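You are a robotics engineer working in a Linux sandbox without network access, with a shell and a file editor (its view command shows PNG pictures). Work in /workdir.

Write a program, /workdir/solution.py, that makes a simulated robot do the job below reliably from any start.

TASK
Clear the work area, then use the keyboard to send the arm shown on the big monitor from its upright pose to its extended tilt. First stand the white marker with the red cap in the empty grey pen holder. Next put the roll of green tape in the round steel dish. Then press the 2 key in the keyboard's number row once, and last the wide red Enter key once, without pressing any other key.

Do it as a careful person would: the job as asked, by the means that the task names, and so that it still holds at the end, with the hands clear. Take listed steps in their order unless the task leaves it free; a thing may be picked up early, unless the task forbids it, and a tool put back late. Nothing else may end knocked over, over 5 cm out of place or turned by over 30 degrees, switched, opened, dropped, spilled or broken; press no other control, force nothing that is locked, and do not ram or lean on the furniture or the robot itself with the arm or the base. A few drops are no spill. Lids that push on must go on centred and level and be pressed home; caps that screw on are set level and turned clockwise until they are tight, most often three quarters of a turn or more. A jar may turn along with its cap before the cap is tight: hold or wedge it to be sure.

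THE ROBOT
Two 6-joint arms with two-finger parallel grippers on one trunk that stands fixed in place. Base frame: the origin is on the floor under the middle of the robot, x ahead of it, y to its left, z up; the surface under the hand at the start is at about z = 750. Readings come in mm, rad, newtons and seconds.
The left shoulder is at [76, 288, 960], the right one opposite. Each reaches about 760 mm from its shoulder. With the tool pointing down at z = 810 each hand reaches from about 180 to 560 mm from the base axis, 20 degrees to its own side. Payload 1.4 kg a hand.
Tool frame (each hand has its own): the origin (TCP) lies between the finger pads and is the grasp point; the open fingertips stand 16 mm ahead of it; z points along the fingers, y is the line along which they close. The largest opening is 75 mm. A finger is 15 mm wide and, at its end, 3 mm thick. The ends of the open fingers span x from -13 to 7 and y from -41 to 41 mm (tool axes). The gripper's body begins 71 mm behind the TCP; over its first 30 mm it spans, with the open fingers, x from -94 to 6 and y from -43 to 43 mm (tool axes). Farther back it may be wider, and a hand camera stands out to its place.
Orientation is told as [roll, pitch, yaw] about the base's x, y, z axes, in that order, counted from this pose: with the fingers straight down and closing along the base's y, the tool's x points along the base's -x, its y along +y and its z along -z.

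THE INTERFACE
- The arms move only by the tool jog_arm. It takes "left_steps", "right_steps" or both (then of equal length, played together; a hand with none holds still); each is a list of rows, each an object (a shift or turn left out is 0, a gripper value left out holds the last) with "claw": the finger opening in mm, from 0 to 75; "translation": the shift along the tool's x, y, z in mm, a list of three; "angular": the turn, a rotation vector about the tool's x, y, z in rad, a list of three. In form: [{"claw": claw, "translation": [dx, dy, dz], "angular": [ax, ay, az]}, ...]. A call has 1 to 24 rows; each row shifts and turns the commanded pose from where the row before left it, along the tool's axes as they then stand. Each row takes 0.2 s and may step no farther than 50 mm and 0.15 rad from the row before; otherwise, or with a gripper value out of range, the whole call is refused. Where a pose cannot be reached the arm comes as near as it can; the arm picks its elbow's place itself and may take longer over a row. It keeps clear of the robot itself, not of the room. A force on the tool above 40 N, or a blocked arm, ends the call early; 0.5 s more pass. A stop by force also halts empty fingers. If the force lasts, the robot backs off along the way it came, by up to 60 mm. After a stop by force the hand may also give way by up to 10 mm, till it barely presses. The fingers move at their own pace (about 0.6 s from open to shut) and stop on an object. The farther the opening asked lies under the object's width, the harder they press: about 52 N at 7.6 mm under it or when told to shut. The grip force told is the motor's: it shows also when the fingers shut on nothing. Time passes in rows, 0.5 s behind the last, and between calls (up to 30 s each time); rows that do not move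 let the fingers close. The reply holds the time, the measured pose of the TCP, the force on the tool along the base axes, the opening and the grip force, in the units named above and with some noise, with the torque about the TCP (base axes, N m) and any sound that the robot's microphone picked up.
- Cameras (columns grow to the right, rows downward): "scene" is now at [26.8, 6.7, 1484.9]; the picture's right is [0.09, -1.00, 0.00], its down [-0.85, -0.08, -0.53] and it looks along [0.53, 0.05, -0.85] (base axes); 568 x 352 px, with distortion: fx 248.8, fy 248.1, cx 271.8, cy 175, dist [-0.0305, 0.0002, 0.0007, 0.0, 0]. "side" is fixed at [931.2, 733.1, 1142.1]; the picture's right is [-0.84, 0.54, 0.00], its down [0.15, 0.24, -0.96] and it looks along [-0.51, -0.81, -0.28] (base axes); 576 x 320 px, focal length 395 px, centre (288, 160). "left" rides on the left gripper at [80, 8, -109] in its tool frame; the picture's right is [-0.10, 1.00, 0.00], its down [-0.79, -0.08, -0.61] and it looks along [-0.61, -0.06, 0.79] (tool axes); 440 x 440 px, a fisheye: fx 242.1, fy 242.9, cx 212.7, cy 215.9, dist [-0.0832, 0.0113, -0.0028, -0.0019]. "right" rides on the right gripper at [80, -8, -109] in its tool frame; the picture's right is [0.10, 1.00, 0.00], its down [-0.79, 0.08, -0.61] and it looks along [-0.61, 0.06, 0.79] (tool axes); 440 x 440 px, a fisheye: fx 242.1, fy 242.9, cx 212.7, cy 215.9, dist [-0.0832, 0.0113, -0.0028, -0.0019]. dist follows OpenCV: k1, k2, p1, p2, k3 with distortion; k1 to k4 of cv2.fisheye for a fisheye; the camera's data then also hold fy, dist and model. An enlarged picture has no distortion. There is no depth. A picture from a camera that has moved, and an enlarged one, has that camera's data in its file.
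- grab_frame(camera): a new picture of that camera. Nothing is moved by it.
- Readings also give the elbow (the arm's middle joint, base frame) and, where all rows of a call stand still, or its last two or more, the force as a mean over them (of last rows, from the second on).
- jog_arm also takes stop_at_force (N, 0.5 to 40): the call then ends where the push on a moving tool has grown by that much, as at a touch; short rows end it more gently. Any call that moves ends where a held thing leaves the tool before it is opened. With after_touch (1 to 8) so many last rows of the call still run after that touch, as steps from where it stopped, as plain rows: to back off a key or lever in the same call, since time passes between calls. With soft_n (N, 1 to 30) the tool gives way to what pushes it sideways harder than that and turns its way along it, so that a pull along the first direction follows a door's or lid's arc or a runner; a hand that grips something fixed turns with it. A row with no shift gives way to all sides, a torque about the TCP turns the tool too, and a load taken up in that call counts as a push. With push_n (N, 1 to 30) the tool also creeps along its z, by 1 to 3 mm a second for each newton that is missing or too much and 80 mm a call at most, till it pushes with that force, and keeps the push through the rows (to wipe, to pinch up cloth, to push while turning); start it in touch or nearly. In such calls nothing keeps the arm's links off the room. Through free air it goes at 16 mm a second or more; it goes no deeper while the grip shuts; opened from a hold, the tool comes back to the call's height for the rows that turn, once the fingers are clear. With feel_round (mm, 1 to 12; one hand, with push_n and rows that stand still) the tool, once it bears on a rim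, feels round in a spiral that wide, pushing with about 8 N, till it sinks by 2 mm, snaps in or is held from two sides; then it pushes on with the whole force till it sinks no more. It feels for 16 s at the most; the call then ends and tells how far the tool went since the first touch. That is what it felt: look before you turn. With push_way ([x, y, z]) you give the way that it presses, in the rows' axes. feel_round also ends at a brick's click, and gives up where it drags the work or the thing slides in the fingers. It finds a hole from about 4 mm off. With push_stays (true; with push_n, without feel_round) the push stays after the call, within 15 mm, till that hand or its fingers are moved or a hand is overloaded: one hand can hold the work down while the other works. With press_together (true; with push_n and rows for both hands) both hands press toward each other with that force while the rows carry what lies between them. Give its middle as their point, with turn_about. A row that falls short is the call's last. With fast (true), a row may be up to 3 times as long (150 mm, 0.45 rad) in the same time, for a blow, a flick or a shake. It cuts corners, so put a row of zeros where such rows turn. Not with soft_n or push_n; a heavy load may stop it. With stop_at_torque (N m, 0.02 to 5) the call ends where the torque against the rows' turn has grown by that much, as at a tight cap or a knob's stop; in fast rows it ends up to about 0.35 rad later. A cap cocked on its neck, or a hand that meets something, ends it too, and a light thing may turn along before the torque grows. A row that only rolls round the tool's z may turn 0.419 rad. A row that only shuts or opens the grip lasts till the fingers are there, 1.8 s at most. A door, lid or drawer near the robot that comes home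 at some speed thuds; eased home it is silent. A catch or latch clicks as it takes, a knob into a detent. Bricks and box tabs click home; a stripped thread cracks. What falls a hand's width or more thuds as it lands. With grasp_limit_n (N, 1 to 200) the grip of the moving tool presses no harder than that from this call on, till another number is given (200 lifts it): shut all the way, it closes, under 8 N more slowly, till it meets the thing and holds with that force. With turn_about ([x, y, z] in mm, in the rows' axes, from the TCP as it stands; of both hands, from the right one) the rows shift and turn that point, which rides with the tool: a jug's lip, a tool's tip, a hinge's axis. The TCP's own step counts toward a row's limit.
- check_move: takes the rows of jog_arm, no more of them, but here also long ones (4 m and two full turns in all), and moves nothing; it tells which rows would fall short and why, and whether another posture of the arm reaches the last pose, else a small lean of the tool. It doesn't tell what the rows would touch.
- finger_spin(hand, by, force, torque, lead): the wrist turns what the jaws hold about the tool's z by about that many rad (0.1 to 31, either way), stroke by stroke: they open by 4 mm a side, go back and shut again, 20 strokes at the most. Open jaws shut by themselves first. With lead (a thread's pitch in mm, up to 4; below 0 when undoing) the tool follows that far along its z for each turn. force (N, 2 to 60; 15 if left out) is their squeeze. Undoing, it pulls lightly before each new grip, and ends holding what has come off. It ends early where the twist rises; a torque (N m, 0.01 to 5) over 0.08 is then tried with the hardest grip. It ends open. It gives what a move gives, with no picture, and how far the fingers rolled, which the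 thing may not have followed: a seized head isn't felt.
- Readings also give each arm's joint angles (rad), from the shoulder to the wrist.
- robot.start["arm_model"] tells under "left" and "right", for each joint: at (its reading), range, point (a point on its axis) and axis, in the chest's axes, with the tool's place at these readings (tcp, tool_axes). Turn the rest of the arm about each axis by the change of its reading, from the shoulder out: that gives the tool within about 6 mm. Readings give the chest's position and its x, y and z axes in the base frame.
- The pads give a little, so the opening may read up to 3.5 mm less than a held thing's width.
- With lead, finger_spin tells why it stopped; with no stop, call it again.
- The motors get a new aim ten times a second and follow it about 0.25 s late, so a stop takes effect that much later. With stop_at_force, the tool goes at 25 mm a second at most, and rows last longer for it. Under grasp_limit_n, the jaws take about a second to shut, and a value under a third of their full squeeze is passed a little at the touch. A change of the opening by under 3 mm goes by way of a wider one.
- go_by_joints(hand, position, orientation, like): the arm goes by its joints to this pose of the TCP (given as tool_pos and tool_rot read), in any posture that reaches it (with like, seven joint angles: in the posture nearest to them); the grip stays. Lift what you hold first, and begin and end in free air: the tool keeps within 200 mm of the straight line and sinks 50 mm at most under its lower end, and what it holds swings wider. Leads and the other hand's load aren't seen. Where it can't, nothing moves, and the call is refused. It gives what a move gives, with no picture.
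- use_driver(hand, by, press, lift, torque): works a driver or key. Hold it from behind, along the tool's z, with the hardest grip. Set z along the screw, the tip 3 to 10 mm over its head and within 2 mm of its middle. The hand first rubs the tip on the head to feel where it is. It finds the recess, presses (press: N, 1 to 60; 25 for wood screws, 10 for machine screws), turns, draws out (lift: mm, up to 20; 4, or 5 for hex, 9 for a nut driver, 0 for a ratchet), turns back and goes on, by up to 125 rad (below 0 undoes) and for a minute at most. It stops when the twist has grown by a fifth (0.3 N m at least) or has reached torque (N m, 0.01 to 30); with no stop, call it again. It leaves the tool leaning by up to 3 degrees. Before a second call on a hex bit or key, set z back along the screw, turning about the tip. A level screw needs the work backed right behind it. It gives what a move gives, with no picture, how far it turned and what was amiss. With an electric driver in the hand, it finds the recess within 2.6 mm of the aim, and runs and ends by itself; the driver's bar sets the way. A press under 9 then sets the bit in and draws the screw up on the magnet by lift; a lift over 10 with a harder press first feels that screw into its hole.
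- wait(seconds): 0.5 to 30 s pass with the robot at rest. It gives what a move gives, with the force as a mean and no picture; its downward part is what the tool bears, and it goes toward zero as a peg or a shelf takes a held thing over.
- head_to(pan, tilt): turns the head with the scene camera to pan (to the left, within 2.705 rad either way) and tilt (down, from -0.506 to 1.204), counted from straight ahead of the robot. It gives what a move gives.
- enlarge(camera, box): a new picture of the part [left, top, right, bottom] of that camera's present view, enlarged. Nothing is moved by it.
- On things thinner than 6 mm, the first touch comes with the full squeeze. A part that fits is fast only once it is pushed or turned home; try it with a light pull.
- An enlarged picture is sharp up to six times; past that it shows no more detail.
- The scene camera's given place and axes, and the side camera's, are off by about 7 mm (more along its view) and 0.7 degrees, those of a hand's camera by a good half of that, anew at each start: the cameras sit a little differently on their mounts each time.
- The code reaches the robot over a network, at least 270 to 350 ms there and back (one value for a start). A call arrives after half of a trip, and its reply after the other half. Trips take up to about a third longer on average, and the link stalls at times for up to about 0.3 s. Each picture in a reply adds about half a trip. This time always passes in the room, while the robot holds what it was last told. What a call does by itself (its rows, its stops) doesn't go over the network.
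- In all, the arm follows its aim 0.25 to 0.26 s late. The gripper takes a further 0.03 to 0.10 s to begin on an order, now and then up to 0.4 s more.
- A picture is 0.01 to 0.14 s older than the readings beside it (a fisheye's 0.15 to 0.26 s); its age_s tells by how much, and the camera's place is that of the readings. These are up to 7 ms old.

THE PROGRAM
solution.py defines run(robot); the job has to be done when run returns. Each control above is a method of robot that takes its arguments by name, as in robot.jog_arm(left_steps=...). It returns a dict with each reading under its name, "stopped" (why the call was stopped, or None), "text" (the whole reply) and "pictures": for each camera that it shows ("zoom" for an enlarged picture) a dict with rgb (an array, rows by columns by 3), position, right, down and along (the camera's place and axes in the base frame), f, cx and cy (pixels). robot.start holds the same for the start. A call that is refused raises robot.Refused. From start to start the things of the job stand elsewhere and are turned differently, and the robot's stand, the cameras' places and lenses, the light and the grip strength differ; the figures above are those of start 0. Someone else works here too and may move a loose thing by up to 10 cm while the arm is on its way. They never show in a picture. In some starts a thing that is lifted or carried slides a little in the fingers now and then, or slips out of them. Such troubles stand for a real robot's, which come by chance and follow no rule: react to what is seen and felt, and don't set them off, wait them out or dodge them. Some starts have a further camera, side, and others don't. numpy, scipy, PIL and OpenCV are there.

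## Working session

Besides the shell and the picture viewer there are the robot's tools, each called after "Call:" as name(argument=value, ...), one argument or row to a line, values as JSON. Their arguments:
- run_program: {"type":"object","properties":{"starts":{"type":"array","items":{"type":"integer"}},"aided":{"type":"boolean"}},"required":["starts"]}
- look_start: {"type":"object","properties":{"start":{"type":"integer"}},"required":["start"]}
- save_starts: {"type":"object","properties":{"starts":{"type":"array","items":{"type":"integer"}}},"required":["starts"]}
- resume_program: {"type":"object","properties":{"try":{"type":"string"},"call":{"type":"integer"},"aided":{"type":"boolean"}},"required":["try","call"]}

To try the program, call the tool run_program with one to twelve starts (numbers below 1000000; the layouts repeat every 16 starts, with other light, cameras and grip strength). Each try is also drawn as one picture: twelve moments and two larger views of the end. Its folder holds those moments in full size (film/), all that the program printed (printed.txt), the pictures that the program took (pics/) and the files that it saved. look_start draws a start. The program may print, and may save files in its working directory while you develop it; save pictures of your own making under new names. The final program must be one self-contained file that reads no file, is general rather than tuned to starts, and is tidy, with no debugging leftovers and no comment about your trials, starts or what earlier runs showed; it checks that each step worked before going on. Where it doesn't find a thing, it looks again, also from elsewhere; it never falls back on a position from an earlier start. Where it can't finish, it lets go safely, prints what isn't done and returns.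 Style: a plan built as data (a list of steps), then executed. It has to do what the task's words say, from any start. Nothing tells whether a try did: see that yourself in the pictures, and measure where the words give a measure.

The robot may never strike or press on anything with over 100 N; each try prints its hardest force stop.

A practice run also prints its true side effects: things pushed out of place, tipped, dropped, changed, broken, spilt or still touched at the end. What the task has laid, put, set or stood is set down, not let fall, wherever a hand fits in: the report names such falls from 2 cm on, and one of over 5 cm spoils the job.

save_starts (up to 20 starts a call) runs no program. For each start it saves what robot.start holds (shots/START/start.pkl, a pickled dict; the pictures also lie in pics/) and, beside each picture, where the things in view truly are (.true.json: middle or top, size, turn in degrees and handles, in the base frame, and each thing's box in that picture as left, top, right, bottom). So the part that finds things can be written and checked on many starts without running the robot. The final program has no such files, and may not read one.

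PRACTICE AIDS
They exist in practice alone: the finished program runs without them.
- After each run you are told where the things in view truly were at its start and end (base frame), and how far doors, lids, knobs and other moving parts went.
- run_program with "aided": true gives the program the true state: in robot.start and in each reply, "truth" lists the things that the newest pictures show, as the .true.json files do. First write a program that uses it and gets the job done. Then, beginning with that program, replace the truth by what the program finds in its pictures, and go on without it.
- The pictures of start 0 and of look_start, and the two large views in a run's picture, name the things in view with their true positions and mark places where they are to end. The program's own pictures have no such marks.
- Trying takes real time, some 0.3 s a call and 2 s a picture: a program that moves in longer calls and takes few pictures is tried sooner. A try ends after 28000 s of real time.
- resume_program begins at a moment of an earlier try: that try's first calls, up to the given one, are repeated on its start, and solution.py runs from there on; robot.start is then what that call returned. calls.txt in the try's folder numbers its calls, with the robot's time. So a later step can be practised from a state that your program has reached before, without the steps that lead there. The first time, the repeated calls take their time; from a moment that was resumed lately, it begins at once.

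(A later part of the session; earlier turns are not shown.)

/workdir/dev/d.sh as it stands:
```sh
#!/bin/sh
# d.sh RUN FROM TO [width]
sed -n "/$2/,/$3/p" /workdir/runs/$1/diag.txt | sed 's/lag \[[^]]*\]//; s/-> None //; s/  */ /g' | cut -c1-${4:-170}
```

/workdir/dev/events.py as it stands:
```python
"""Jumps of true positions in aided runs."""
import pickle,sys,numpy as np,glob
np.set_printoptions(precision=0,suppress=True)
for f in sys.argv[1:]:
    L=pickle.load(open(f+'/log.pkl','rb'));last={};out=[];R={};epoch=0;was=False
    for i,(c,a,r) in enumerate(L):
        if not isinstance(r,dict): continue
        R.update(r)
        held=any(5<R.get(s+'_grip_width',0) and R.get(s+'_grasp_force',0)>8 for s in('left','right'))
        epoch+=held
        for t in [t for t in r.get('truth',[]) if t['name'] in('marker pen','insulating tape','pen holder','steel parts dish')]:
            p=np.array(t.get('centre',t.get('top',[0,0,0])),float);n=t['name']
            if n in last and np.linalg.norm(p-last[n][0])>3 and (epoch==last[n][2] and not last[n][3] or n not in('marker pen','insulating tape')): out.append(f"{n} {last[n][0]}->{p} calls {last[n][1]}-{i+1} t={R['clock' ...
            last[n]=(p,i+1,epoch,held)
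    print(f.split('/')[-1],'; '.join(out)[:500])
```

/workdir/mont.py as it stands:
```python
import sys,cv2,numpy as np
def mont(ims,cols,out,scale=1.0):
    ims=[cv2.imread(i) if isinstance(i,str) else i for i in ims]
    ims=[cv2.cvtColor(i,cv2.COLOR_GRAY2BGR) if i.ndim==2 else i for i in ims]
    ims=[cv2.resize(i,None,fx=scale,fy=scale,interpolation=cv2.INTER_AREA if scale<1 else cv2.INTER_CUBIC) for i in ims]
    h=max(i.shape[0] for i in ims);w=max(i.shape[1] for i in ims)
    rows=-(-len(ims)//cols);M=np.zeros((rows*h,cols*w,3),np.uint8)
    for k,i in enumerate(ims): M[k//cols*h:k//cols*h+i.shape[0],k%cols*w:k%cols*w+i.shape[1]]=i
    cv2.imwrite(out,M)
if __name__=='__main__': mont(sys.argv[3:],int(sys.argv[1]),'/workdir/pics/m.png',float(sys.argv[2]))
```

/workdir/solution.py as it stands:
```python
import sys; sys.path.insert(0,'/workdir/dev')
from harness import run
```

Call:
run_program(
  starts=[17,18,19,20,21,23,24,25,27,28,29,32],
  aided=true,
)

```text
start 17: the program ran to its end; ended at 365 s after 213 calls; force stops 0; side effects: none; picture: runs/010_start17/film.png
truly, at the start (base frame, mm): marker pen middle [461.0, -404.0, 759.0], turned -37.0 degrees; pen holder middle [357.0, -206.0, 797.0], turned 172.0 degrees; insulating tape middle [646.0, -47.0, 775.0], turned -90.0 degrees; steel parts dish middle [645.0, 190.0, 771.0], turned -90.0 degrees; two key middle [521.0, 346.0, 786.0], slid to -0.0 (shut 0.0, open 4.0); enter key middle [483.0, 129.0, 783.0], slid to -0.0 (shut 0.0, open 4.0); right ctrl key middle [445.0, 120.0, 780.0], slid to -0.0 (shut 0.0, open 4.0); menu key middle [445.0, 144.0, 780.0], slid to -0.0 (shut 0.0, open 4.0); left arrow key middle [445.0, 94.0, 780.0], slid to -0.0 (shut 0.0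, open 4.0); down arrow key middle [445.0, 75.0, 780.0], slid to -0.0 (shut 0.0, open 4.0); system key middle [445.0, 168.0, 780.0], slid to -0.0 (shut 0.0, open 4.0); right arrow key middle [445.0, 56.0, 780.0], slid to -0.0 (shut 0.0, open 4.0); right alt key middle [445.0, 191.0, 780.0], slid to -0.0 (shut 0.0, open 4.0); right shift key middle [464.0, 134.0, 782.0], slid to -0.0 (shut 0.0, open 4.0); up arrow key middle [464.0, 75.0, 781.0], slid to -0.0 (shut 0.0, open 4.0); slash key middle [464.0, 170.0, 781.0], slid to -0.0 (shut 0.0, open 4.0)
truly, at the end (base frame, mm): marker pen middle [355.0, -206.0, 821.0], turned 76.0 degrees; pen holder middle [357.0, -206.0, 797.0], turned 172.0 degrees; insulating tape middle [633.0, 190.0, 773.0], turned -80.0 degrees; steel parts dish middle [645.0, 190.0, 771.0], turned -90.0 degrees; two key middle [521.0, 346.0, 786.0], slid to -0.0 (shut 0.0, open 4.0); enter key middle [483.0, 129.0, 783.0], slid to -0.0 (shut 0.0, open 4.0); bolt middle [350.0, -570.0, 759.0], turned -10.0 degrees; bolt middle [340.0, -605.0, 759.0], turned 7.0 degrees; run switch middle [417.0, -661.0, 794.0], turned to -22.0 degrees (shut -22.0, open 22.0); nut middle [425.0, -565.0, 754.0], turned -90.0 degrees; nut middle [435.0, -595.0, 754.0], turned -70.0 degrees; ctrl key middle [445.0, 382.0, 780.0], slid to -0.0 (shut 0.0, open 4.0); function key middle [445.0, 358.0, 780.0], slid to -0.0 (shut 0.0, open 4.0); washer middle [470.0, -570.0, 751.0], turned -90.0 degrees; shift key middle [464.0, 372.0, 782.0], slid to -0.0 (shut 0.0, open 4.0); alt key middle [445.0, 334.0, 780.0], slid to -0.0 (shut 0.0, open 4.0)
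truly, parts that move: two key slides from 0 (shut) to 4 (open) mm: -0 at the start, -0 to -0 on the way, -0 at the end; enter key slides from 0 (shut) to 4 (open) mm: -0 at the start, -0 to -0 on the way, -0 at the end; right ctrl key slides from 0 (shut) to 4 (open) mm: -0 at the start, -0 to -0 on the way, -0 at the end; menu key slides from 0 (shut) to 4 (open) mm: -0 at the start, -0 to -0 on the way, -0 at the end; left arrow key slides from 0 (shut) to 4 (open) mm: -0 at the start, -0 to -0 on the way, -0 at the end; down arrow key slides from 0 (shut) to 4 (open) mm: -0 at the start, -0 to -0 on the way, -0 at the end; system key slides from 0 (shut) to 4 (open) mm: -0 at the start, -0 to -0 on the way, -0 at the end; right arrow key slides from 0 (shut) to 4 (open) mm: -0 at the start, -0 to -0 on the way, -0 at the end
Done: find the things and calibrate the arms
Done: stand the marker in the pen holder
Done: put the tape in the dish
Done: press the 2 key
Done: press the Enter key
cpu 138s calls 214

start 18: the simulator could not run this start; take another

start 19: the program ran to its end; ended at 373 s after 213 calls; force stops 0; side effects: none; picture: runs/010_start19/film.png
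truly, at the start (base frame, mm): marker pen middle [444.0, -394.0, 759.0], turned -110.0 degrees; pen holder middle [392.0, -169.0, 797.0], turned 46.0 degrees; insulating tape middle [646.0, -47.0, 775.0], turned -90.0 degrees; steel parts dish middle [645.0, 190.0, 771.0], turned -90.0 degrees; two key middle [521.0, 346.0, 786.0], slid to -0.0 (shut 0.0, open 4.0); enter key middle [483.0, 130.0, 783.0], slid to -0.0 (shut 0.0, open 4.0); alt key middle [445.0, 334.0, 780.0], slid to -0.0 (shut 0.0, open 4.0); space key middle [445.0, 263.0, 781.0], slid to -0.0 (shut 0.0, open 4.0); letter c key middle [464.0, 303.0, 781.0], slid to -0.0 (shut 0.0, open 4.0); letter v key middle [464.0, 284.0, 781.0], slid to -0.0 (shut 0.0, open 4.0); letter x key middle [464.0, 322.0, 781.0], slid to -0.0 (shut 0.0, open 4.0); letter b key middle [464.0, 265.0, 781.0], slid to -0.0 (shut 0.0, open 4.0); function key middle [445.0, 358.0, 780.0], slid to -0.0 (shut 0.0, open 4.0); letter z key middle [464.0, 341.0, 781.0], slid to -0.0 (shut 0.0, open 4.0); letter f key middle [483.0, 294.0, 783.0], slid to -0.0 (shut 0.0, open 4.0); letter d key middle [483.0, 313.0, 783.0], slid to -0.0 (shut 0.0, open 4.0)
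truly, at the end (base frame, mm): marker pen middle [393.0, -170.0, 821.0], turned 77.0 degrees; pen holder middle [392.0, -169.0, 797.0], turned 46.0 degrees; insulating tape middle [643.0, 189.0, 773.0], turned -79.0 degrees; steel parts dish middle [645.0, 190.0, 771.0], turned -90.0 degrees; two key middle [521.0, 346.0, 786.0], slid to -0.0 (shut 0.0, open 4.0); enter key middle [483.0, 130.0, 783.0], slid to -0.0 (shut 0.0, open 4.0); bolt middle [350.0, -570.0, 759.0], turned -10.0 degrees; bolt middle [340.0, -605.0, 759.0], turned 7.0 degrees; nut middle [425.0, -565.0, 754.0], turned -90.0 degrees; shift key middle [464.0, 372.0, 782.0], slid to -0.0 (shut 0.0, open 4.0); caps lock key middle [483.0, 377.0, 783.0], slid to -0.0 (shut 0.0, open 4.0); letter a key middle [483.0, 351.0, 783.0], slid to -0.0 (shut 0.0, open 4.0); test disc middle [435.0, -750.0, 822.0], turned to -0.0 degrees (shut 0.0, open 360.0); motor test jig middle [435.0, -710.0, 780.0], turned -90.0 degrees; tab key middle [502.0, 380.0, 784.0], slid to -0.0 (shut 0.0, open 4.0); letter s key middle [483.0, 332.0, 783.0], slid to -0.0 (shut 0.0, open 4.0)
truly, parts that move: two key slides from 0 (shut) to 4 (open) mm: -0 at the start, -0 to -0 on the way, -0 at the end; enter key slides from 0 (shut) to 4 (open) mm: -0 at the start, -0 to -0 on the way, -0 at the end; alt key slides from 0 (shut) to 4 (open) mm: -0 at the start, -0 to -0 on the way, -0 at the end; space key slides from 0 (shut) to 4 (open) mm: -0 at the start, -0 to -0 on the way, -0 at the end; letter c key slides from 0 (shut) to 4 (open) mm: -0 at the start, -0 to -0 on the way, -0 at the end; letter v key slides from 0 (shut) to 4 (open) mm: -0 at the start, -0 to -0 on the way, -0 at the end; letter x key slides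 from 0 (shut) to 4 (open) mm: -0 at the start, -0 to -0 on the way, -0 at the end; letter b key slides from 0 (shut) to 4 (open) mm: -0 at the start, -0 to -0 on the way, -0 at the end
Done: find the things and calibrate the arms
Done: stand the marker in the pen holder
Done: put the tape in the dish
Done: press the 2 key
Done: press the Enter key
cpu 151s calls 214

start 20: the program ran to its end; ended at 364 s after 201 calls; force stops 0; side effects: none; picture: runs/010_start20/film.png
truly, at the start (base frame, mm): marker pen middle [496.0, -200.0, 759.0], turned -94.0 degrees; pen holder middle [415.0, -69.0, 797.0], turned 99.0 degrees; insulating tape middle [646.0, 3.0, 775.0], turned -90.0 degrees; steel parts dish middle [645.0, 240.0, 771.0], turned -90.0 degrees; two key middle [521.0, 396.0, 786.0], slid to -0.0 (shut 0.0, open 4.0); enter key middle [483.0, 180.0, 783.0], slid to -0.0 (shut 0.0, open 4.0); nut middle [425.0, -515.0, 754.0], turned -90.0 degrees; bolt middle [350.0, -520.0, 759.0], turned -10.0 degrees; washer middle [470.0, -520.0, 751.0], turned -90.0 degrees; nut middle [435.0, -545.0, 754.0], turned -70.0 degrees; bolt middle [340.0, -555.0, 759.0], turned 7.0 degrees; washer middle [490.0, -550.0, 751.0], turned -90.0 degrees; menu key middle [445.0, 194.0, 780.0], slid to -0.0 (shut 0.0, open 4.0); system key middle [445.0, 218.0, 780.0], slid to -0.0 (shut 0.0, open 4.0); right ctrl key middle [445.0, 170.0, 780.0], slid to -0.0 (shut 0.0, open 4.0); right alt key middle [445.0, 241.0, 780.0], slid to -0.0 (shut 0.0, open 4.0)
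truly, at the end (base frame, mm): marker pen middle [413.0, -71.0, 821.0], turned 75.0 degrees; pen holder middle [415.0, -69.0, 797.0], turned 99.0 degrees; insulating tape middle [645.0, 240.0, 773.0], turned -74.0 degrees; steel parts dish middle [645.0, 240.0, 771.0], turned -90.0 degrees; two key middle [521.0, 396.0, 786.0], slid to -0.0 (shut 0.0, open 4.0); enter key middle [483.0, 180.0, 783.0], slid to -0.0 (shut 0.0, open 4.0); bolt middle [340.0, -555.0, 759.0], turned 7.0 degrees; bolt middle [350.0, -520.0, 759.0], turned -10.0 degrees; nut middle [425.0, -515.0, 754.0], turned -90.0 degrees; nut middle [435.0, -545.0, 754.0], turned -70.0 degrees; test disc middle [435.0, -700.0, 822.0], turned to -0.0 degrees (shut 0.0, open 360.0); shift key middle [464.0, 422.0, 782.0], slid to -0.0 (shut 0.0, open 4.0); motor test jig middle [435.0, -660.0, 780.0], turned -90.0 degrees; letter x key middle [464.0, 372.0, 781.0], slid to -0.0 (shut 0.0, open 4.0); washer middle [470.0, -520.0, 751.0], turned -90.0 degrees; letter c key middle [464.0, 353.0, 781.0], slid to -0.0 (shut 0.0, open 4.0)
truly, parts that move: two key slides from 0 (shut) to 4 (open) mm: -0 at the start, -0 to -0 on the way, -0 at the end; enter key slides from 0 (shut) to 4 (open) mm: -0 at the start, -0 to -0 on the way, -0 at the end; menu key slides from 0 (shut) to 4 (open) mm: -0 at the start, -0 to -0 on the way, -0 at the end; system key slides from 0 (shut) to 4 (open) mm: -0 at the start, -0 to -0 on the way, -0 at the end; right ctrl key slides from 0 (shut) to 4 (open) mm: -0 at the start, -0 to -0 on the way, -0 at the end; right alt key slides from 0 (shut) to 4 (open) mm: -0 at the start, -0 to -0 on the way, -0 at the end; run switch turns from -22 (shut) to 22 (open) degrees: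 -22 at the start, -22 to -22 on the way, -22 at the end; ctrl key slides from 0 (shut) to 4 (open) mm: -0 at the start, -0 to -0 on the way, -0 at the end
Done: find the things and calibrate the arms
Done: stand the marker in the pen holder
Done: put the tape in the dish
Done: press the 2 key
Done: press the Enter key
cpu 140s calls 202

start 21: the program ran to its end; ended at 369 s after 206 calls; force stops 0; side effects: none; picture: runs/010_start21/film.png
truly, at the start (base frame, mm): marker pen middle [475.0, -342.0, 759.0], turned 149.0 degrees; pen holder middle [544.0, -209.0, 797.0], turned 7.0 degrees; insulating tape middle [646.0, 3.0, 775.0], turned -90.0 degrees; steel parts dish middle [645.0, 240.0, 771.0], turned -90.0 degrees; two key middle [521.0, 396.0, 786.0], slid to -0.0 (shut 0.0, open 4.0); enter key middle [483.0, 180.0, 783.0], slid to -0.0 (shut 0.0, open 4.0); nut middle [425.0, -515.0, 754.0], turned -90.0 degrees; bolt middle [350.0, -520.0, 759.0], turned -10.0 degrees; washer middle [470.0, -520.0, 751.0], turned -90.0 degrees; nut middle [435.0, -545.0, 754.0], turned -70.0 degrees; bolt middle [340.0, -555.0, 759.0], turned 7.0 degrees; washer middle [490.0, -550.0, 751.0], turned -90.0 degrees; run switch middle [417.0, -611.0, 794.0], turned to -22.0 degrees (shut -22.0, open 22.0); down arrow key middle [445.0, 125.0, 780.0], slid to -0.0 (shut 0.0, open 4.0); left arrow key middle [445.0, 144.0, 780.0], slid to -0.0 (shut 0.0, open 4.0); right arrow key middle [445.0, 106.0, 780.0], slid to -0.0 (shut 0.0, open 4.0)
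truly, at the end (base frame, mm): marker pen middle [542.0, -212.0, 821.0], turned 81.0 degrees; pen holder middle [544.0, -209.0, 797.0], turned 7.0 degrees; insulating tape middle [643.0, 240.0, 773.0], turned -74.0 degrees; steel parts dish middle [645.0, 240.0, 771.0], turned -90.0 degrees; two key middle [521.0, 396.0, 786.0], slid to -0.0 (shut 0.0, open 4.0); enter key middle [483.0, 180.0, 783.0], slid to -0.0 (shut 0.0, open 4.0); bolt middle [340.0, -555.0, 759.0], turned 7.0 degrees; bolt middle [350.0, -520.0, 759.0], turned -10.0 degrees; run switch middle [417.0, -611.0, 794.0], turned to -22.0 degrees (shut -22.0, open 22.0); nut middle [425.0, -515.0, 754.0], turned -90.0 degrees; nut middle [435.0, -545.0, 754.0], turned -70.0 degrees; test disc middle [435.0, -700.0, 822.0], turned to -0.0 degrees (shut 0.0, open 360.0); motor test jig middle [435.0, -660.0, 780.0], turned -90.0 degrees; caps lock key middle [483.0, 427.0, 783.0], slid to -0.0 (shut 0.0, open 4.0); letter x key middle [464.0, 372.0, 781.0], slid to -0.0 (shut 0.0, open 4.0); letter a key middle [483.0, 401.0, 783.0], slid to -0.0 (shut 0.0, open 4.0)
truly, parts that move: two key slides from 0 (shut) to 4 (open) mm: -0 at the start, -0 to -0 on the way, -0 at the end; enter key slides from 0 (shut) to 4 (open) mm: -0 at the start, -0 to -0 on the way, -0 at the end; run switch turns from -22 (shut) to 22 (open) degrees: -22 at the start, -22 to -22 on the way, -22 at the end; down arrow key slides from 0 (shut) to 4 (open) mm: -0 at the start, -0 to -0 on the way, -0 at the end; left arrow key slides from 0 (shut) to 4 (open) mm: -0 at the start, -0 to -0 on the way, -0 at the end; right arrow key slides from 0 (shut) to 4 (open) mm: -0 at the start, -0 to -0 on the way, -0 at the end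; ctrl key slides from 0 (shut) to 4 (open) mm: -0 at the start, -0 to -0 on the way, -0 at the end; function key slides from 0 (shut) to 4 (open) mm: -0 at the start, -0 to -0 on the way, -0 at the end
Done: find the things and calibrate the arms
Done: stand the marker in the pen holder
Done: put the tape in the dish
Done: press the 2 key
Done: press the Enter key
cpu 155s calls 207

start 23: the program ran to its end; ended at 352 s after 203 calls; force stops 0; side effects: none; picture: runs/010_start23/film.png
truly, at the start (base frame, mm): marker pen middle [493.0, -404.0, 759.0], turned 138.0 degrees; pen holder middle [402.0, -255.0, 797.0], turned 27.0 degrees; insulating tape middle [596.0, -97.0, 775.0], turned -90.0 degrees; steel parts dish middle [611.0, 158.0, 771.0], turned -179.0 degrees; two key middle [471.0, 296.0, 786.0], slid to -0.0 (shut 0.0, open 4.0); enter key middle [433.0, 79.0, 783.0], slid to -0.0 (shut 0.0, open 4.0); function key middle [395.0, 308.0, 780.0], slid to -0.0 (shut 0.0, open 4.0); alt key middle [395.0, 284.0, 780.0], slid to -0.0 (shut 0.0, open 4.0); ctrl key middle [395.0, 332.0, 780.0], slid to -0.0 (shut 0.0, open 4.0); letter z key middle [414.0, 291.0, 781.0], slid to -0.0 (shut 0.0, open 4.0); shift key middle [414.0, 322.0, 782.0], slid to -0.0 (shut 0.0, open 4.0); letter x key middle [414.0, 272.0, 781.0], slid to -0.0 (shut 0.0, open 4.0); letter c key middle [414.0, 253.0, 781.0], slid to -0.0 (shut 0.0, open 4.0); letter a key middle [433.0, 301.0, 783.0], slid to -0.0 (shut 0.0, open 4.0); letter s key middle [433.0, 282.0, 783.0], slid to -0.0 (shut 0.0, open 4.0); caps lock key middle [433.0, 327.0, 783.0], slid to -0.0 (shut 0.0, open 4.0)
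truly, at the end (base frame, mm): marker pen middle [399.0, -253.0, 821.0], turned 84.0 degrees; pen holder middle [402.0, -255.0, 797.0], turned 27.0 degrees; insulating tape middle [608.0, 156.0, 773.0], turned -149.0 degrees; steel parts dish middle [611.0, 158.0, 771.0], turned -179.0 degrees; enter key middle [433.0, 79.0, 783.0], slid to -0.0 (shut 0.0, open 4.0); bolt middle [300.0, -620.0, 759.0], turned -10.0 degrees; bolt middle [290.0, -655.0, 759.0], turned 7.0 degrees; nut middle [375.0, -615.0, 754.0], turned -90.0 degrees; run switch middle [367.0, -711.0, 794.0], turned to -22.0 degrees (shut -22.0, open 22.0); nut middle [385.0, -645.0, 754.0], turned -70.0 degrees; motor test jig middle [385.0, -760.0, 780.0], turned -90.0 degrees; test disc middle [385.0, -800.0, 822.0], turned to -0.0 degrees (shut 0.0, open 360.0); letter c key middle [414.0, 253.0, 781.0], slid to -0.0 (shut 0.0, open 4.0); letter d key middle [433.0, 263.0, 783.0], slid to -0.0 (shut 0.0, open 4.0); letter e key middle [452.0, 268.0, 784.0], slid to -0.0 (shut 0.0, open 4.0); letter v key middle [414.0, 234.0, 781.0], slid to -0.0 (shut 0.0, open 4.0)
truly, parts that move: two key slides from 0 (shut) to 4 (open) mm: -0 at the start, -0 to -0 on the way, -0 at the end; enter key slides from 0 (shut) to 4 (open) mm: -0 at the start, -0 to -0 on the way, -0 at the end; function key slides from 0 (shut) to 4 (open) mm: -0 at the start, -0 to -0 on the way, -0 at the end; alt key slides from 0 (shut) to 4 (open) mm: -0 at the start, -0 to -0 on the way, -0 at the end; ctrl key slides from 0 (shut) to 4 (open) mm: -0 at the start, -0 to -0 on the way, -0 at the end; letter z key slides from 0 (shut) to 4 (open) mm: -0 at the start, -0 to -0 on the way, -0 at the end; shift key slides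 from 0 (shut) to 4 (open) mm: -0 at the start, -0 to -0 on the way, -0 at the end; letter x key slides from 0 (shut) to 4 (open) mm: -0 at the start, -0 to -0 on the way, -0 at the end
Done: find the things and calibrate the arms
Done: stand the marker in the pen holder
Done: put the tape in the dish
Done: press the 2 key
Done: press the Enter key
cpu 154s calls 204

start 24: the program ran to its end; ended at 416 s after 230 calls; force stops 0; side effects: none; picture: runs/010_start24/film.png
truly, at the start (base frame, mm): marker pen middle [433.0, -291.0, 759.0], turned 51.0 degrees; pen holder middle [341.0, -117.0, 797.0], turned -113.0 degrees; insulating tape middle [646.0, 3.0, 775.0], turned -90.0 degrees; steel parts dish middle [645.0, 240.0, 771.0], turned -90.0 degrees; two key middle [521.0, 396.0, 786.0], slid to -0.0 (shut 0.0, open 4.0); enter key middle [483.0, 180.0, 783.0], slid to -0.0 (shut 0.0, open 4.0); nut middle [425.0, -515.0, 754.0], turned -90.0 degrees; bolt middle [350.0, -520.0, 759.0], turned -10.0 degrees; washer middle [470.0, -520.0, 751.0], turned -90.0 degrees; nut middle [435.0, -545.0, 754.0], turned -70.0 degrees; bolt middle [340.0, -555.0, 759.0], turned 7.0 degrees; washer middle [490.0, -550.0, 751.0], turned -90.0 degrees; menu key middle [445.0, 194.0, 780.0], slid to -0.0 (shut 0.0, open 4.0); system key middle [445.0, 218.0, 780.0], slid to -0.0 (shut 0.0, open 4.0); right ctrl key middle [445.0, 170.0, 780.0], slid to -0.0 (shut 0.0, open 4.0); right alt key middle [445.0, 241.0, 780.0], slid to -0.0 (shut 0.0, open 4.0)
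truly, at the end (base frame, mm): marker pen middle [343.0, -120.0, 821.0], turned 91.0 degrees; pen holder middle [341.0, -117.0, 797.0], turned -113.0 degrees; insulating tape middle [643.0, 240.0, 773.0], turned -75.0 degrees; steel parts dish middle [645.0, 240.0, 771.0], turned -90.0 degrees; two key middle [521.0, 396.0, 786.0], slid to -0.0 (shut 0.0, open 4.0); enter key middle [483.0, 180.0, 783.0], slid to -0.0 (shut 0.0, open 4.0); bolt middle [340.0, -555.0, 759.0], turned 7.0 degrees; bolt middle [350.0, -520.0, 759.0], turned -10.0 degrees; run switch middle [417.0, -611.0, 794.0], turned to -22.0 degrees (shut -22.0, open 22.0); nut middle [425.0, -515.0, 754.0], turned -90.0 degrees; ctrl key middle [445.0, 432.0, 780.0], slid to -0.0 (shut 0.0, open 4.0); nut middle [435.0, -545.0, 754.0], turned -70.0 degrees; function key middle [445.0, 408.0, 780.0], slid to -0.0 (shut 0.0, open 4.0); test disc middle [435.0, -700.0, 822.0], turned to -0.0 degrees (shut 0.0, open 360.0); alt key middle [445.0, 384.0, 780.0], slid to -0.0 (shut 0.0, open 4.0); shift key middle [464.0, 422.0, 782.0], slid to -0.0 (shut 0.0, open 4.0)
truly, parts that move: two key slides from 0 (shut) to 4 (open) mm: -0 at the start, -0 to -0 on the way, -0 at the end; enter key slides from 0 (shut) to 4 (open) mm: -0 at the start, -0 to -0 on the way, -0 at the end; menu key slides from 0 (shut) to 4 (open) mm: -0 at the start, -0 to -0 on the way, -0 at the end; system key slides from 0 (shut) to 4 (open) mm: -0 at the start, -0 to -0 on the way, -0 at the end; right ctrl key slides from 0 (shut) to 4 (open) mm: -0 at the start, -0 to -0 on the way, -0 at the end; right alt key slides from 0 (shut) to 4 (open) mm: -0 at the start, -0 to -0 on the way, -0 at the end; run switch turns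 from -22 (shut) to 22 (open) degrees: -22 at the start, -22 to -22 on the way, -22 at the end; ctrl key slides from 0 (shut) to 4 (open) mm: -0 at the start, -0 to -0 on the way, -0 at the end
Done: find the things and calibrate the arms
Done: stand the marker in the pen holder
Done: put the tape in the dish
Done: press the 2 key
Done: press the Enter key
cpu 146s calls 231

start 25: the program ran to its end; ended at 337 s after 200 calls; force stops 0; side effects: none; picture: runs/010_start25/film.png
truly, at the start (base frame, mm): marker pen middle [526.0, -321.0, 759.0], turned -67.0 degrees; pen holder middle [367.0, -197.0, 797.0], turned -35.0 degrees; insulating tape middle [646.0, 3.0, 775.0], turned -90.0 degrees; steel parts dish middle [645.0, 240.0, 771.0], turned -90.0 degrees; two key middle [521.0, 396.0, 786.0], slid to -0.0 (shut 0.0, open 4.0); enter key middle [483.0, 180.0, 783.0], slid to -0.0 (shut 0.0, open 4.0); nut middle [425.0, -515.0, 754.0], turned -90.0 degrees; bolt middle [350.0, -520.0, 759.0], turned -10.0 degrees; washer middle [470.0, -520.0, 751.0], turned -90.0 degrees; nut middle [435.0, -545.0, 754.0], turned -70.0 degrees; bolt middle [340.0, -555.0, 759.0], turned 7.0 degrees; washer middle [490.0, -550.0, 751.0], turned -90.0 degrees; run switch middle [417.0, -611.0, 794.0], turned to -22.0 degrees (shut -22.0, open 22.0); left arrow key middle [445.0, 144.0, 780.0], slid to -0.0 (shut 0.0, open 4.0); down arrow key middle [445.0, 125.0, 780.0], slid to -0.0 (shut 0.0, open 4.0); right arrow key middle [445.0, 106.0, 780.0], slid to -0.0 (shut 0.0, open 4.0)
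truly, at the end (base frame, mm): marker pen middle [367.0, -199.0, 821.0], turned 87.0 degrees; pen holder middle [367.0, -197.0, 797.0], turned -35.0 degrees; insulating tape middle [643.0, 240.0, 773.0], turned -73.0 degrees; steel parts dish middle [645.0, 240.0, 771.0], turned -90.0 degrees; two key middle [521.0, 396.0, 786.0], slid to -0.0 (shut 0.0, open 4.0); enter key middle [483.0, 180.0, 783.0], slid to -0.0 (shut 0.0, open 4.0); bolt middle [340.0, -555.0, 759.0], turned 7.0 degrees; bolt middle [350.0, -520.0, 759.0], turned -10.0 degrees; nut middle [425.0, -515.0, 754.0], turned -90.0 degrees; nut middle [435.0, -545.0, 754.0], turned -70.0 degrees; test disc middle [435.0, -700.0, 822.0], turned to -0.0 degrees (shut 0.0, open 360.0); shift key middle [464.0, 422.0, 782.0], slid to -0.0 (shut 0.0, open 4.0); motor test jig middle [435.0, -660.0, 780.0], turned -90.0 degrees; washer middle [470.0, -520.0, 751.0], turned -90.0 degrees; letter x key middle [464.0, 372.0, 781.0], slid to -0.0 (shut 0.0, open 4.0); letter a key middle [483.0, 401.0, 783.0], slid to -0.0 (shut 0.0, open 4.0)
truly, parts that move: two key slides from 0 (shut) to 4 (open) mm: -0 at the start, -0 to -0 on the way, -0 at the end; enter key slides from 0 (shut) to 4 (open) mm: -0 at the start, -0 to -0 on the way, -0 at the end; run switch turns from -22 (shut) to 22 (open) degrees: -22 at the start, -22 to -22 on the way, -22 at the end; left arrow key slides from 0 (shut) to 4 (open) mm: -0 at the start, -0 to -0 on the way, -0 at the end; down arrow key slides from 0 (shut) to 4 (open) mm: -0 at the start, -0 to -0 on the way, -0 at the end; right arrow key slides from 0 (shut) to 4 (open) mm: -0 at the start, -0 to -0 on the way, -0 at the end; ctrl key slides from 0 (shut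) to 4 (open) mm: -0 at the start, -0 to -0 on the way, -0 at the end; function key slides from 0 (shut) to 4 (open) mm: -0 at the start, -0 to -0 on the way, -0 at the end
Done: find the things and calibrate the arms
Done: stand the marker in the pen holder
Done: put the tape in the dish
Done: press the 2 key
Done: press the Enter key
cpu 146s calls 201

start 27: the program ran to its end; ended at 366 s after 207 calls; force stops 0; side effects: none; picture: runs/010_start27/film.png
truly, at the start (base frame, mm): marker pen middle [411.0, -351.0, 759.0], turned -24.0 degrees; pen holder middle [396.0, -259.0, 797.0], turned 141.0 degrees; insulating tape middle [646.0, -47.0, 775.0], turned -90.0 degrees; steel parts dish middle [727.0, 208.0, 771.0], turned -5.0 degrees; two key middle [521.0, 346.0, 786.0], slid to -0.0 (shut 0.0, open 4.0); enter key middle [483.0, 130.0, 783.0], slid to -0.0 (shut 0.0, open 4.0); alt key middle [445.0, 334.0, 780.0], slid to -0.0 (shut 0.0, open 4.0); space key middle [445.0, 263.0, 781.0], slid to -0.0 (shut 0.0, open 4.0); letter c key middle [464.0, 303.0, 781.0], slid to -0.0 (shut 0.0, open 4.0); letter v key middle [464.0, 284.0, 781.0], slid to -0.0 (shut 0.0, open 4.0); letter x key middle [464.0, 322.0, 781.0], slid to -0.0 (shut 0.0, open 4.0); letter b key middle [464.0, 265.0, 781.0], slid to -0.0 (shut 0.0, open 4.0); function key middle [445.0, 358.0, 780.0], slid to -0.0 (shut 0.0, open 4.0); letter z key middle [464.0, 341.0, 781.0], slid to -0.0 (shut 0.0, open 4.0); letter f key middle [483.0, 294.0, 783.0], slid to -0.0 (shut 0.0, open 4.0); letter d key middle [483.0, 313.0, 783.0], slid to -0.0 (shut 0.0, open 4.0)
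truly, at the end (base frame, mm): marker pen middle [397.0, -262.0, 821.0], turned 60.0 degrees; pen holder middle [396.0, -259.0, 797.0], turned 141.0 degrees; insulating tape middle [718.0, 210.0, 773.0], turned -118.0 degrees; steel parts dish middle [727.0, 208.0, 771.0], turned -5.0 degrees; two key middle [521.0, 346.0, 786.0], slid to -0.0 (shut 0.0, open 4.0); enter key middle [483.0, 130.0, 783.0], slid to -0.0 (shut 0.0, open 4.0); bolt middle [350.0, -570.0, 759.0], turned -10.0 degrees; bolt middle [340.0, -605.0, 759.0], turned 7.0 degrees; nut middle [425.0, -565.0, 754.0], turned -90.0 degrees; nut middle [435.0, -595.0, 754.0], turned -70.0 degrees; ctrl key middle [445.0, 382.0, 780.0], slid to -0.0 (shut 0.0, open 4.0); function key middle [445.0, 358.0, 780.0], slid to -0.0 (shut 0.0, open 4.0); shift key middle [464.0, 372.0, 782.0], slid to -0.0 (shut 0.0, open 4.0); alt key middle [445.0, 334.0, 780.0], slid to -0.0 (shut 0.0, open 4.0); washer middle [470.0, -570.0, 751.0], turned -90.0 degrees; test disc middle [435.0, -750.0, 822.0], turned to -0.0 degrees (shut 0.0, open 360.0)
truly, parts that move: two key slides from 0 (shut) to 4 (open) mm: -0 at the start, -0 to -0 on the way, -0 at the end; enter key slides from 0 (shut) to 4 (open) mm: -0 at the start, -0 to -0 on the way, -0 at the end; alt key slides from 0 (shut) to 4 (open) mm: -0 at the start, -0 to -0 on the way, -0 at the end; space key slides from 0 (shut) to 4 (open) mm: -0 at the start, -0 to -0 on the way, -0 at the end; letter c key slides from 0 (shut) to 4 (open) mm: -0 at the start, -0 to -0 on the way, -0 at the end; letter v key slides from 0 (shut) to 4 (open) mm: -0 at the start, -0 to -0 on the way, -0 at the end; letter x key slides from 0 (shut) to 4 (open) mm: -0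 at the start, -0 to -0 on the way, -0 at the end; letter b key slides from 0 (shut) to 4 (open) mm: -0 at the start, -0 to -0 on the way, -0 at the end
Done: find the things and calibrate the arms
Done: stand the marker in the pen holder
Done: put the tape in the dish
Done: press the 2 key
Done: press the Enter key
cpu 145s calls 208

start 28: the simulator could not run this start; take another

start 29: the program ran to its end; ended at 373 s after 220 calls; force stops 0; side effects: none; picture: runs/010_start29/film.png
truly, at the start (base frame, mm): marker pen middle [496.0, -147.0, 759.0], turned -28.0 degrees; pen holder middle [352.0, -133.0, 797.0], turned -3.0 degrees; insulating tape middle [646.0, 3.0, 775.0], turned -90.0 degrees; steel parts dish middle [674.0, 255.0, 771.0], turned -179.0 degrees; two key middle [521.0, 396.0, 786.0], slid to -0.0 (shut 0.0, open 4.0); enter key middle [483.0, 180.0, 783.0], slid to -0.0 (shut 0.0, open 4.0); nut middle [425.0, -515.0, 754.0], turned -90.0 degrees; bolt middle [350.0, -520.0, 759.0], turned -10.0 degrees; washer middle [470.0, -520.0, 751.0], turned -90.0 degrees; nut middle [435.0, -545.0, 754.0], turned -70.0 degrees; bolt middle [340.0, -555.0, 759.0], turned 7.0 degrees; washer middle [490.0, -550.0, 751.0], turned -90.0 degrees; run switch middle [417.0, -611.0, 794.0], turned to -22.0 degrees (shut -22.0, open 22.0); down arrow key middle [445.0, 125.0, 780.0], slid to -0.0 (shut 0.0, open 4.0); left arrow key middle [445.0, 144.0, 780.0], slid to -0.0 (shut 0.0, open 4.0); right arrow key middle [445.0, 106.0, 780.0], slid to -0.0 (shut 0.0, open 4.0)
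truly, at the end (base frame, mm): marker pen middle [353.0, -137.0, 821.0], turned 93.0 degrees; pen holder middle [352.0, -133.0, 797.0], turned -3.0 degrees; insulating tape middle [669.0, 257.0, 773.0], turned -75.0 degrees; steel parts dish middle [674.0, 255.0, 771.0], turned -179.0 degrees; two key middle [521.0, 396.0, 786.0], slid to -0.0 (shut 0.0, open 4.0); enter key middle [483.0, 180.0, 783.0], slid to -0.0 (shut 0.0, open 4.0); bolt middle [340.0, -555.0, 759.0], turned 7.0 degrees; bolt middle [350.0, -520.0, 759.0], turned -10.0 degrees; run switch middle [417.0, -611.0, 794.0], turned to -22.0 degrees (shut -22.0, open 22.0); nut middle [425.0, -515.0, 754.0], turned -90.0 degrees; ctrl key middle [445.0, 432.0, 780.0], slid to -0.0 (shut 0.0, open 4.0); test disc middle [435.0, -700.0, 822.0], turned to -0.0 degrees (shut 0.0, open 360.0); nut middle [435.0, -545.0, 754.0], turned -70.0 degrees; function key middle [445.0, 408.0, 780.0], slid to -0.0 (shut 0.0, open 4.0); motor test jig middle [435.0, -660.0, 780.0], turned -90.0 degrees; shift key middle [464.0, 422.0, 782.0], slid to -0.0 (shut 0.0, open 4.0)
truly, parts that move: two key slides from 0 (shut) to 4 (open) mm: -0 at the start, -0 to -0 on the way, -0 at the end; enter key slides from 0 (shut) to 4 (open) mm: -0 at the start, -0 to -0 on the way, -0 at the end; run switch turns from -22 (shut) to 22 (open) degrees: -22 at the start, -22 to -22 on the way, -22 at the end; down arrow key slides from 0 (shut) to 4 (open) mm: -0 at the start, -0 to -0 on the way, -0 at the end; left arrow key slides from 0 (shut) to 4 (open) mm: -0 at the start, -0 to -0 on the way, -0 at the end; right arrow key slides from 0 (shut) to 4 (open) mm: -0 at the start, -0 to -0 on the way, -0 at the end; ctrl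 key slides from 0 (shut) to 4 (open) mm: -0 at the start, -0 to -0 on the way, -0 at the end; function key slides from 0 (shut) to 4 (open) mm: -0 at the start, -0 to -0 on the way, -0 at the end
Done: find the things and calibrate the arms
Done: stand the marker in the pen holder
Done: put the tape in the dish
Done: press the 2 key
Done: press the Enter key
cpu 147s calls 221

start 32: the program ran to its end; ended at 497 s after 277 calls; force stops 0; side effects: none; picture: runs/010_start32/film.png
truly, at the start (base frame, mm): marker pen middle [580.0, -308.0, 759.0], turned 16.0 degrees; pen holder middle [494.0, -173.0, 797.0], turned -54.0 degrees; insulating tape middle [696.0, -47.0, 775.0], turned -90.0 degrees; steel parts dish middle [695.0, 190.0, 771.0], turned -90.0 degrees; two key middle [571.0, 346.0, 786.0], slid to -0.0 (shut 0.0, open 4.0); enter key middle [533.0, 130.0, 783.0], slid to -0.0 (shut 0.0, open 4.0); bolt middle [400.0, -570.0, 759.0], turned -10.0 degrees; space key middle [495.0, 263.0, 781.0], slid to -0.0 (shut 0.0, open 4.0); alt key middle [495.0, 334.0, 780.0], slid to -0.0 (shut 0.0, open 4.0); function key middle [495.0, 358.0, 780.0], slid to -0.0 (shut 0.0, open 4.0); letter c key middle [514.0, 303.0, 781.0], slid to -0.0 (shut 0.0, open 4.0); letter v key middle [514.0, 284.0, 781.0], slid to -0.0 (shut 0.0, open 4.0); letter x key middle [514.0, 322.0, 781.0], slid to -0.0 (shut 0.0, open 4.0); bolt middle [390.0, -605.0, 759.0], turned 7.0 degrees; letter b key middle [514.0, 265.0, 781.0], slid to -0.0 (shut 0.0, open 4.0); letter z key middle [514.0, 341.0, 781.0], slid to -0.0 (shut 0.0, open 4.0)
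truly, at the end (base frame, mm): marker pen middle [491.0, -173.0, 821.0], turned 82.0 degrees; pen holder middle [494.0, -173.0, 797.0], turned -54.0 degrees; insulating tape middle [683.0, 191.0, 773.0], turned -101.0 degrees; steel parts dish middle [695.0, 190.0, 771.0], turned -90.0 degrees; two key middle [571.0, 346.0, 786.0], slid to -0.0 (shut 0.0, open 4.0); enter key middle [533.0, 130.0, 783.0], slid to -0.0 (shut 0.0, open 4.0); bolt middle [400.0, -570.0, 759.0], turned -10.0 degrees; bolt middle [390.0, -605.0, 759.0], turned 7.0 degrees; nut middle [475.0, -565.0, 754.0], turned -90.0 degrees; nut middle [485.0, -595.0, 754.0], turned -70.0 degrees; ctrl key middle [495.0, 382.0, 780.0], slid to -0.0 (shut 0.0, open 4.0); function key middle [495.0, 358.0, 780.0], slid to -0.0 (shut 0.0, open 4.0); shift key middle [514.0, 372.0, 782.0], slid to -0.0 (shut 0.0, open 4.0); test disc middle [485.0, -750.0, 822.0], turned to -0.0 degrees (shut 0.0, open 360.0); alt key middle [495.0, 334.0, 780.0], slid to -0.0 (shut 0.0, open 4.0); washer middle [520.0, -570.0, 751.0], turned -90.0 degrees
truly, parts that move: two key slides from 0 (shut) to 4 (open) mm: -0 at the start, -0 to -0 on the way, -0 at the end; enter key slides from 0 (shut) to 4 (open) mm: -0 at the start, -0 to -0 on the way, -0 at the end; space key slides from 0 (shut) to 4 (open) mm: -0 at the start, -0 to -0 on the way, -0 at the end; alt key slides from 0 (shut) to 4 (open) mm: -0 at the start, -0 to -0 on the way, -0 at the end; function key slides from 0 (shut) to 4 (open) mm: -0 at the start, -0 to -0 on the way, -0 at the end; letter c key slides from 0 (shut) to 4 (open) mm: -0 at the start, -0 to -0 on the way, -0 at the end; letter v key slides from 0 (shut) to 4 (open) mm: -0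 at the start, -0 to -0 on the way, -0 at the end; letter x key slides from 0 (shut) to 4 (open) mm: -0 at the start, -0 to -0 on the way, -0 at the end
Done: find the things and calibrate the arms
Done: stand the marker in the pen holder
Done: put the tape in the dish
Done: press the 2 key
Setback: the fingers do not come to rest over the Enter key
Done: press the Enter key
cpu 149s calls 278
```

```bash
cd /workdir; cp dev/prog.py solution.py; python dev/events.py runs/010_* 2>&1 | cut -c1-200 | tail -40; for r in runs/010_*; do echo $r $(grep SOUND $r/diag.txt 2>/dev/null| cut -c1-70 | tr '\n' '|'); done; ls runs/010_start18 runs/010_start28
```

```text
010_start17 
Traceback (most recent call last):
  File "/workdir/dev/events.py", line 5, in <module>
    L=pickle.load(open(f+'/log.pkl','rb'));last={};out=[];R={};epoch=0;was=False
                  ~~~~^^^^^^^^^^^^^^^^^^^
FileNotFoundError: [Errno 2] No such file or directory: 'runs/010_start18/log.pkl'
runs/010_start17 [189 317s] SOUND heard: click|[208 352s] SOUND heard: click|
runs/010_start18
runs/010_start19 [189 323s] SOUND heard: click|[208 359s] SOUND heard: click|
runs/010_start20 [177 313s] SOUND heard: click|[196 350s] SOUND heard: click|
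runs/010_start21 [182 319s] SOUND heard: click|[201 355s] SOUND heard: click|
runs/010_start23 [176 296s] SOUND heard: click|[198 337s] SOUND heard: click|
runs/010_start24 [206 363s] SOUND heard: click|[225 401s] SOUND heard: click|
runs/010_start25 [176 286s] SOUND heard: click|[195 322s] SOUND heard: click|
runs/010_start27 [183 314s] SOUND heard: click|[202 352s] SOUND heard: click|
runs/010_start28
runs/010_start29 [187 311s] SOUND heard: click|[215 359s] SOUND heard: click|
runs/010_start32 [208 377s] SOUND heard: click|[272 481s] SOUND heard: click|
runs/010_start18:
pics
printed.txt
solution.py

runs/010_start28:
pics
printed.txt
solution.py
```

```bash
cd /workdir; cat runs/010_start18/printed.txt runs/010_start28/printed.txt; ls runs/010_start18/pics | wc -l; ls runs/010_start28/pics | wc -l;  python dev/events.py $(ls -d runs/010_* | grep -v "t18\|t28") 2>&1 | cut -c1-200 | tail -40; dev/d.sh 010_start32 "Done: press the 2" "Done: press the Enter" 130 | grep -v spot_keyb | head -40
```

```text
Done: find the things and calibrate the arms
Done: stand the marker in the pen holder
Done: find the things and calibrate the arms
Done: stand the marker in the pen holder
132
114
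010_start17 
010_start19 
010_start20 
010_start21 
010_start23 
010_start24 
010_start25 
010_start27 
010_start29 
010_start32 
[213 385s] PRINT Done: press the 2 key
[216 389s] choose_stance Enter -> (left,[215.5 -39.8 804.5]) 
[216 389s] set_fingers left 0 0.0
[217 395s] go left [531.8 134.1 844.5] miss [ 3.4 -1.2 -0.9] F [-3.8, 1.9, 2.4]
[218 397s] slide left [531.8 134.1 844.5] miss [-1.3 2.3 -4.5] F [5.8, -2.2, -0.8]
[221 401s] slide left [531.7 134.2 824.5] miss [1. 0.5 0.8] F [-0.9, 0.8, 0.9]
[224 406s] slide left [531.6 134.1 812.5] miss [ 1.6 -1.9 1.1] F [2.7, 0.6, 2.0]
[227 410s] slide left [531.4 134.1 812.5] miss [-0.7 1.2 -2.7] F [-9.0, 2.2, 0.9]
[230 414s] slide left [531.4 134.1 812.5] miss [ 0.9 -0.2 -2.5] F [0.6, -0.5, -0.5]
[233 418s] slide left [531.4 134.1 812.5] miss [-0.7 -0.5 -3.5] F [3.0, -1.8, -1.7]
[236 422s] slide left [531.4 134.1 812.5] miss [-0.6 0.3 -3.6] F [4.6, -1.9, -1.6]
[239 426s] slide left [531.4 134.1 812.5] miss [-0.6 -0.2 -3.1] F [2.4, -1.4, -1.6]
[241 427s] PRINT Setback: the fingers do not come to rest over the Enter key
[242 430s] slide left [531. 134.1 879.3] miss [-2.2 0.4 -5.8] F [-1.4, 0.8, -2.4]
[247 440s] read_monitor -> (2,0.00) 
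[251 446s] read_monitor -> (2,0.01) 
[255 452s] read_monitor -> (2,0.00) 
[258 455s] choose_stance Enter -> (left,[216.2 -38.4 804.4]) 
[258 455s] set_fingers left 0 0.0
[259 462s] go left [532.5 133.3 844.4] miss [ 2.5 -0.8 1. ] F [5.8, -2.3, 1.0]
[260 464s] slide left [532.5 133.3 844.4] miss [ 0.1 -0.2 0. ] F [-1.5, 0.4, 0.7]
[263 468s] slide left [532.5 133.3 824.4] miss [-1. 0.8 -1. ] F [-0.6, 0.5, 2.1]
[266 472s] slide left [532.5 133.2 812.4] miss [-1.1 0.8 -3.4] F [-1.4, 0.9, 1.5]
[269 476s] slide left [532.5 133.2 812.4] miss [-0.2 0.3 -1.3] F [-5.4, 2.0, 0.0]
[272 481s] SOUND heard: click
[273 485s] slide left [532.1 133.9 912.2] miss [ 0.5 1.2 -1.4] F [1.4, 0.0, 1.3]
[278 495s] read_monitor -> (2,0.60) 
[278 495s] PRINT Done: press the Enter key
```

```bash
cd /workdir; ls -la --time-style=full-iso runs/010_start18/pics | tail -8 | cut -c24-; ls -la --time-style=full-iso runs/010_start28/pics | tail -8| cut -c24-; ls runs/010_start17/pics | wc -l; ls -la --time-style=full-iso runs/010_*/printed.txt | cut -c24-; free -m; ls -la runs/010_start17/log.pkl
```

```text
t    192 1970-01-01 00:00:00.000000000 +0000 178_zoom.json
t 269187 1970-01-01 00:00:00.000000000 +0000 178_zoom.png
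t    270 1970-01-01 00:00:00.000000000 +0000 180_left.json
t 326599 1970-01-01 00:00:00.000000000 +0000 180_left.png
t    194 1970-01-01 00:00:00.000000000 +0000 182_zoom.json
t 311702 1970-01-01 00:00:00.000000000 +0000 182_zoom.png
t    193 1970-01-01 00:00:00.000000000 +0000 183_zoom.json
t 222376 1970-01-01 00:00:00.000000000 +0000 183_zoom.png
t    191 1970-01-01 00:00:00.000000000 +0000 146_zoom.json
t 281495 1970-01-01 00:00:00.000000000 +0000 146_zoom.png
t    192 1970-01-01 00:00:00.000000000 +0000 147_zoom.json
t 244491 1970-01-01 00:00:00.000000000 +0000 147_zoom.png
t    193 1970-01-01 00:00:00.000000000 +0000 150_zoom.json
t 250655 1970-01-01 00:00:00.000000000 +0000 150_zoom.png
t    194 1970-01-01 00:00:00.000000000 +0000 156_zoom.json
t 209778 1970-01-01 00:00:00.000000000 +0000 156_zoom.png
162
t 184 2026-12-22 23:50:44.226368630 +0000 runs/010_start17/printed.txt
t  86 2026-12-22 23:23:42.218300217 +0000 runs/010_start18/printed.txt
t 184 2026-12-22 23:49:44.230366100 +0000 runs/010_start19/printed.txt
t 184 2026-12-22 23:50:07.658367088 +0000 runs/010_start20/printed.txt
t 184 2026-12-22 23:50:55.002369085 +0000 runs/010_start21/printed.txt
t 184 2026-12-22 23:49:26.926365370 +0000 runs/010_start23/printed.txt
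t 184 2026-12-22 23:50:29.574368012 +0000 runs/010_start24/printed.txt
t 184 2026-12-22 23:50:02.682366878 +0000 runs/010_start25/printed.txt
t 184 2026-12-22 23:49:40.214365930 +0000 runs/010_start27/printed.txt
t  86 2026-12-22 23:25:08.762303867 +0000 runs/010_start28/printed.txt
t 184 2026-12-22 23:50:51.546368939 +0000 runs/010_start29/printed.txt
t 244 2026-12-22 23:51:59.598371809 +0000 runs/010_start32/printed.txt
               total        used        free      shared  buff/cache   available
Mem:            3987         367        3134          13         711        3619
Swap:              0           0           0
-rw-r--r-- 1 agent agent 48620023 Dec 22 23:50 runs/010_start17/log.pkl
```

```bash
cd /workdir; dmesg 2>&1 | tail -5 | cut -c1-200; python - <<'E'
import cv2,sys
sys.path.insert(0,'/workdir')
from mont import mont
fs=['010_start18/pics/178_zoom','010_start18/pics/180_left','010_start18/pics/182_zoom','010_start18/pics/183_zoom','010_start28/pics/146_zoom','010_start28/pics/147_zoom','010_start28/pics/150_zoom','010_start28/pics/156_zoom']
mont([cv2.imread(f'runs/{f}.png') for f in fs],4,'/workdir/pics/m.png',0.65)
E
```

```text
bash: line 91: dmesg: command not found
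```

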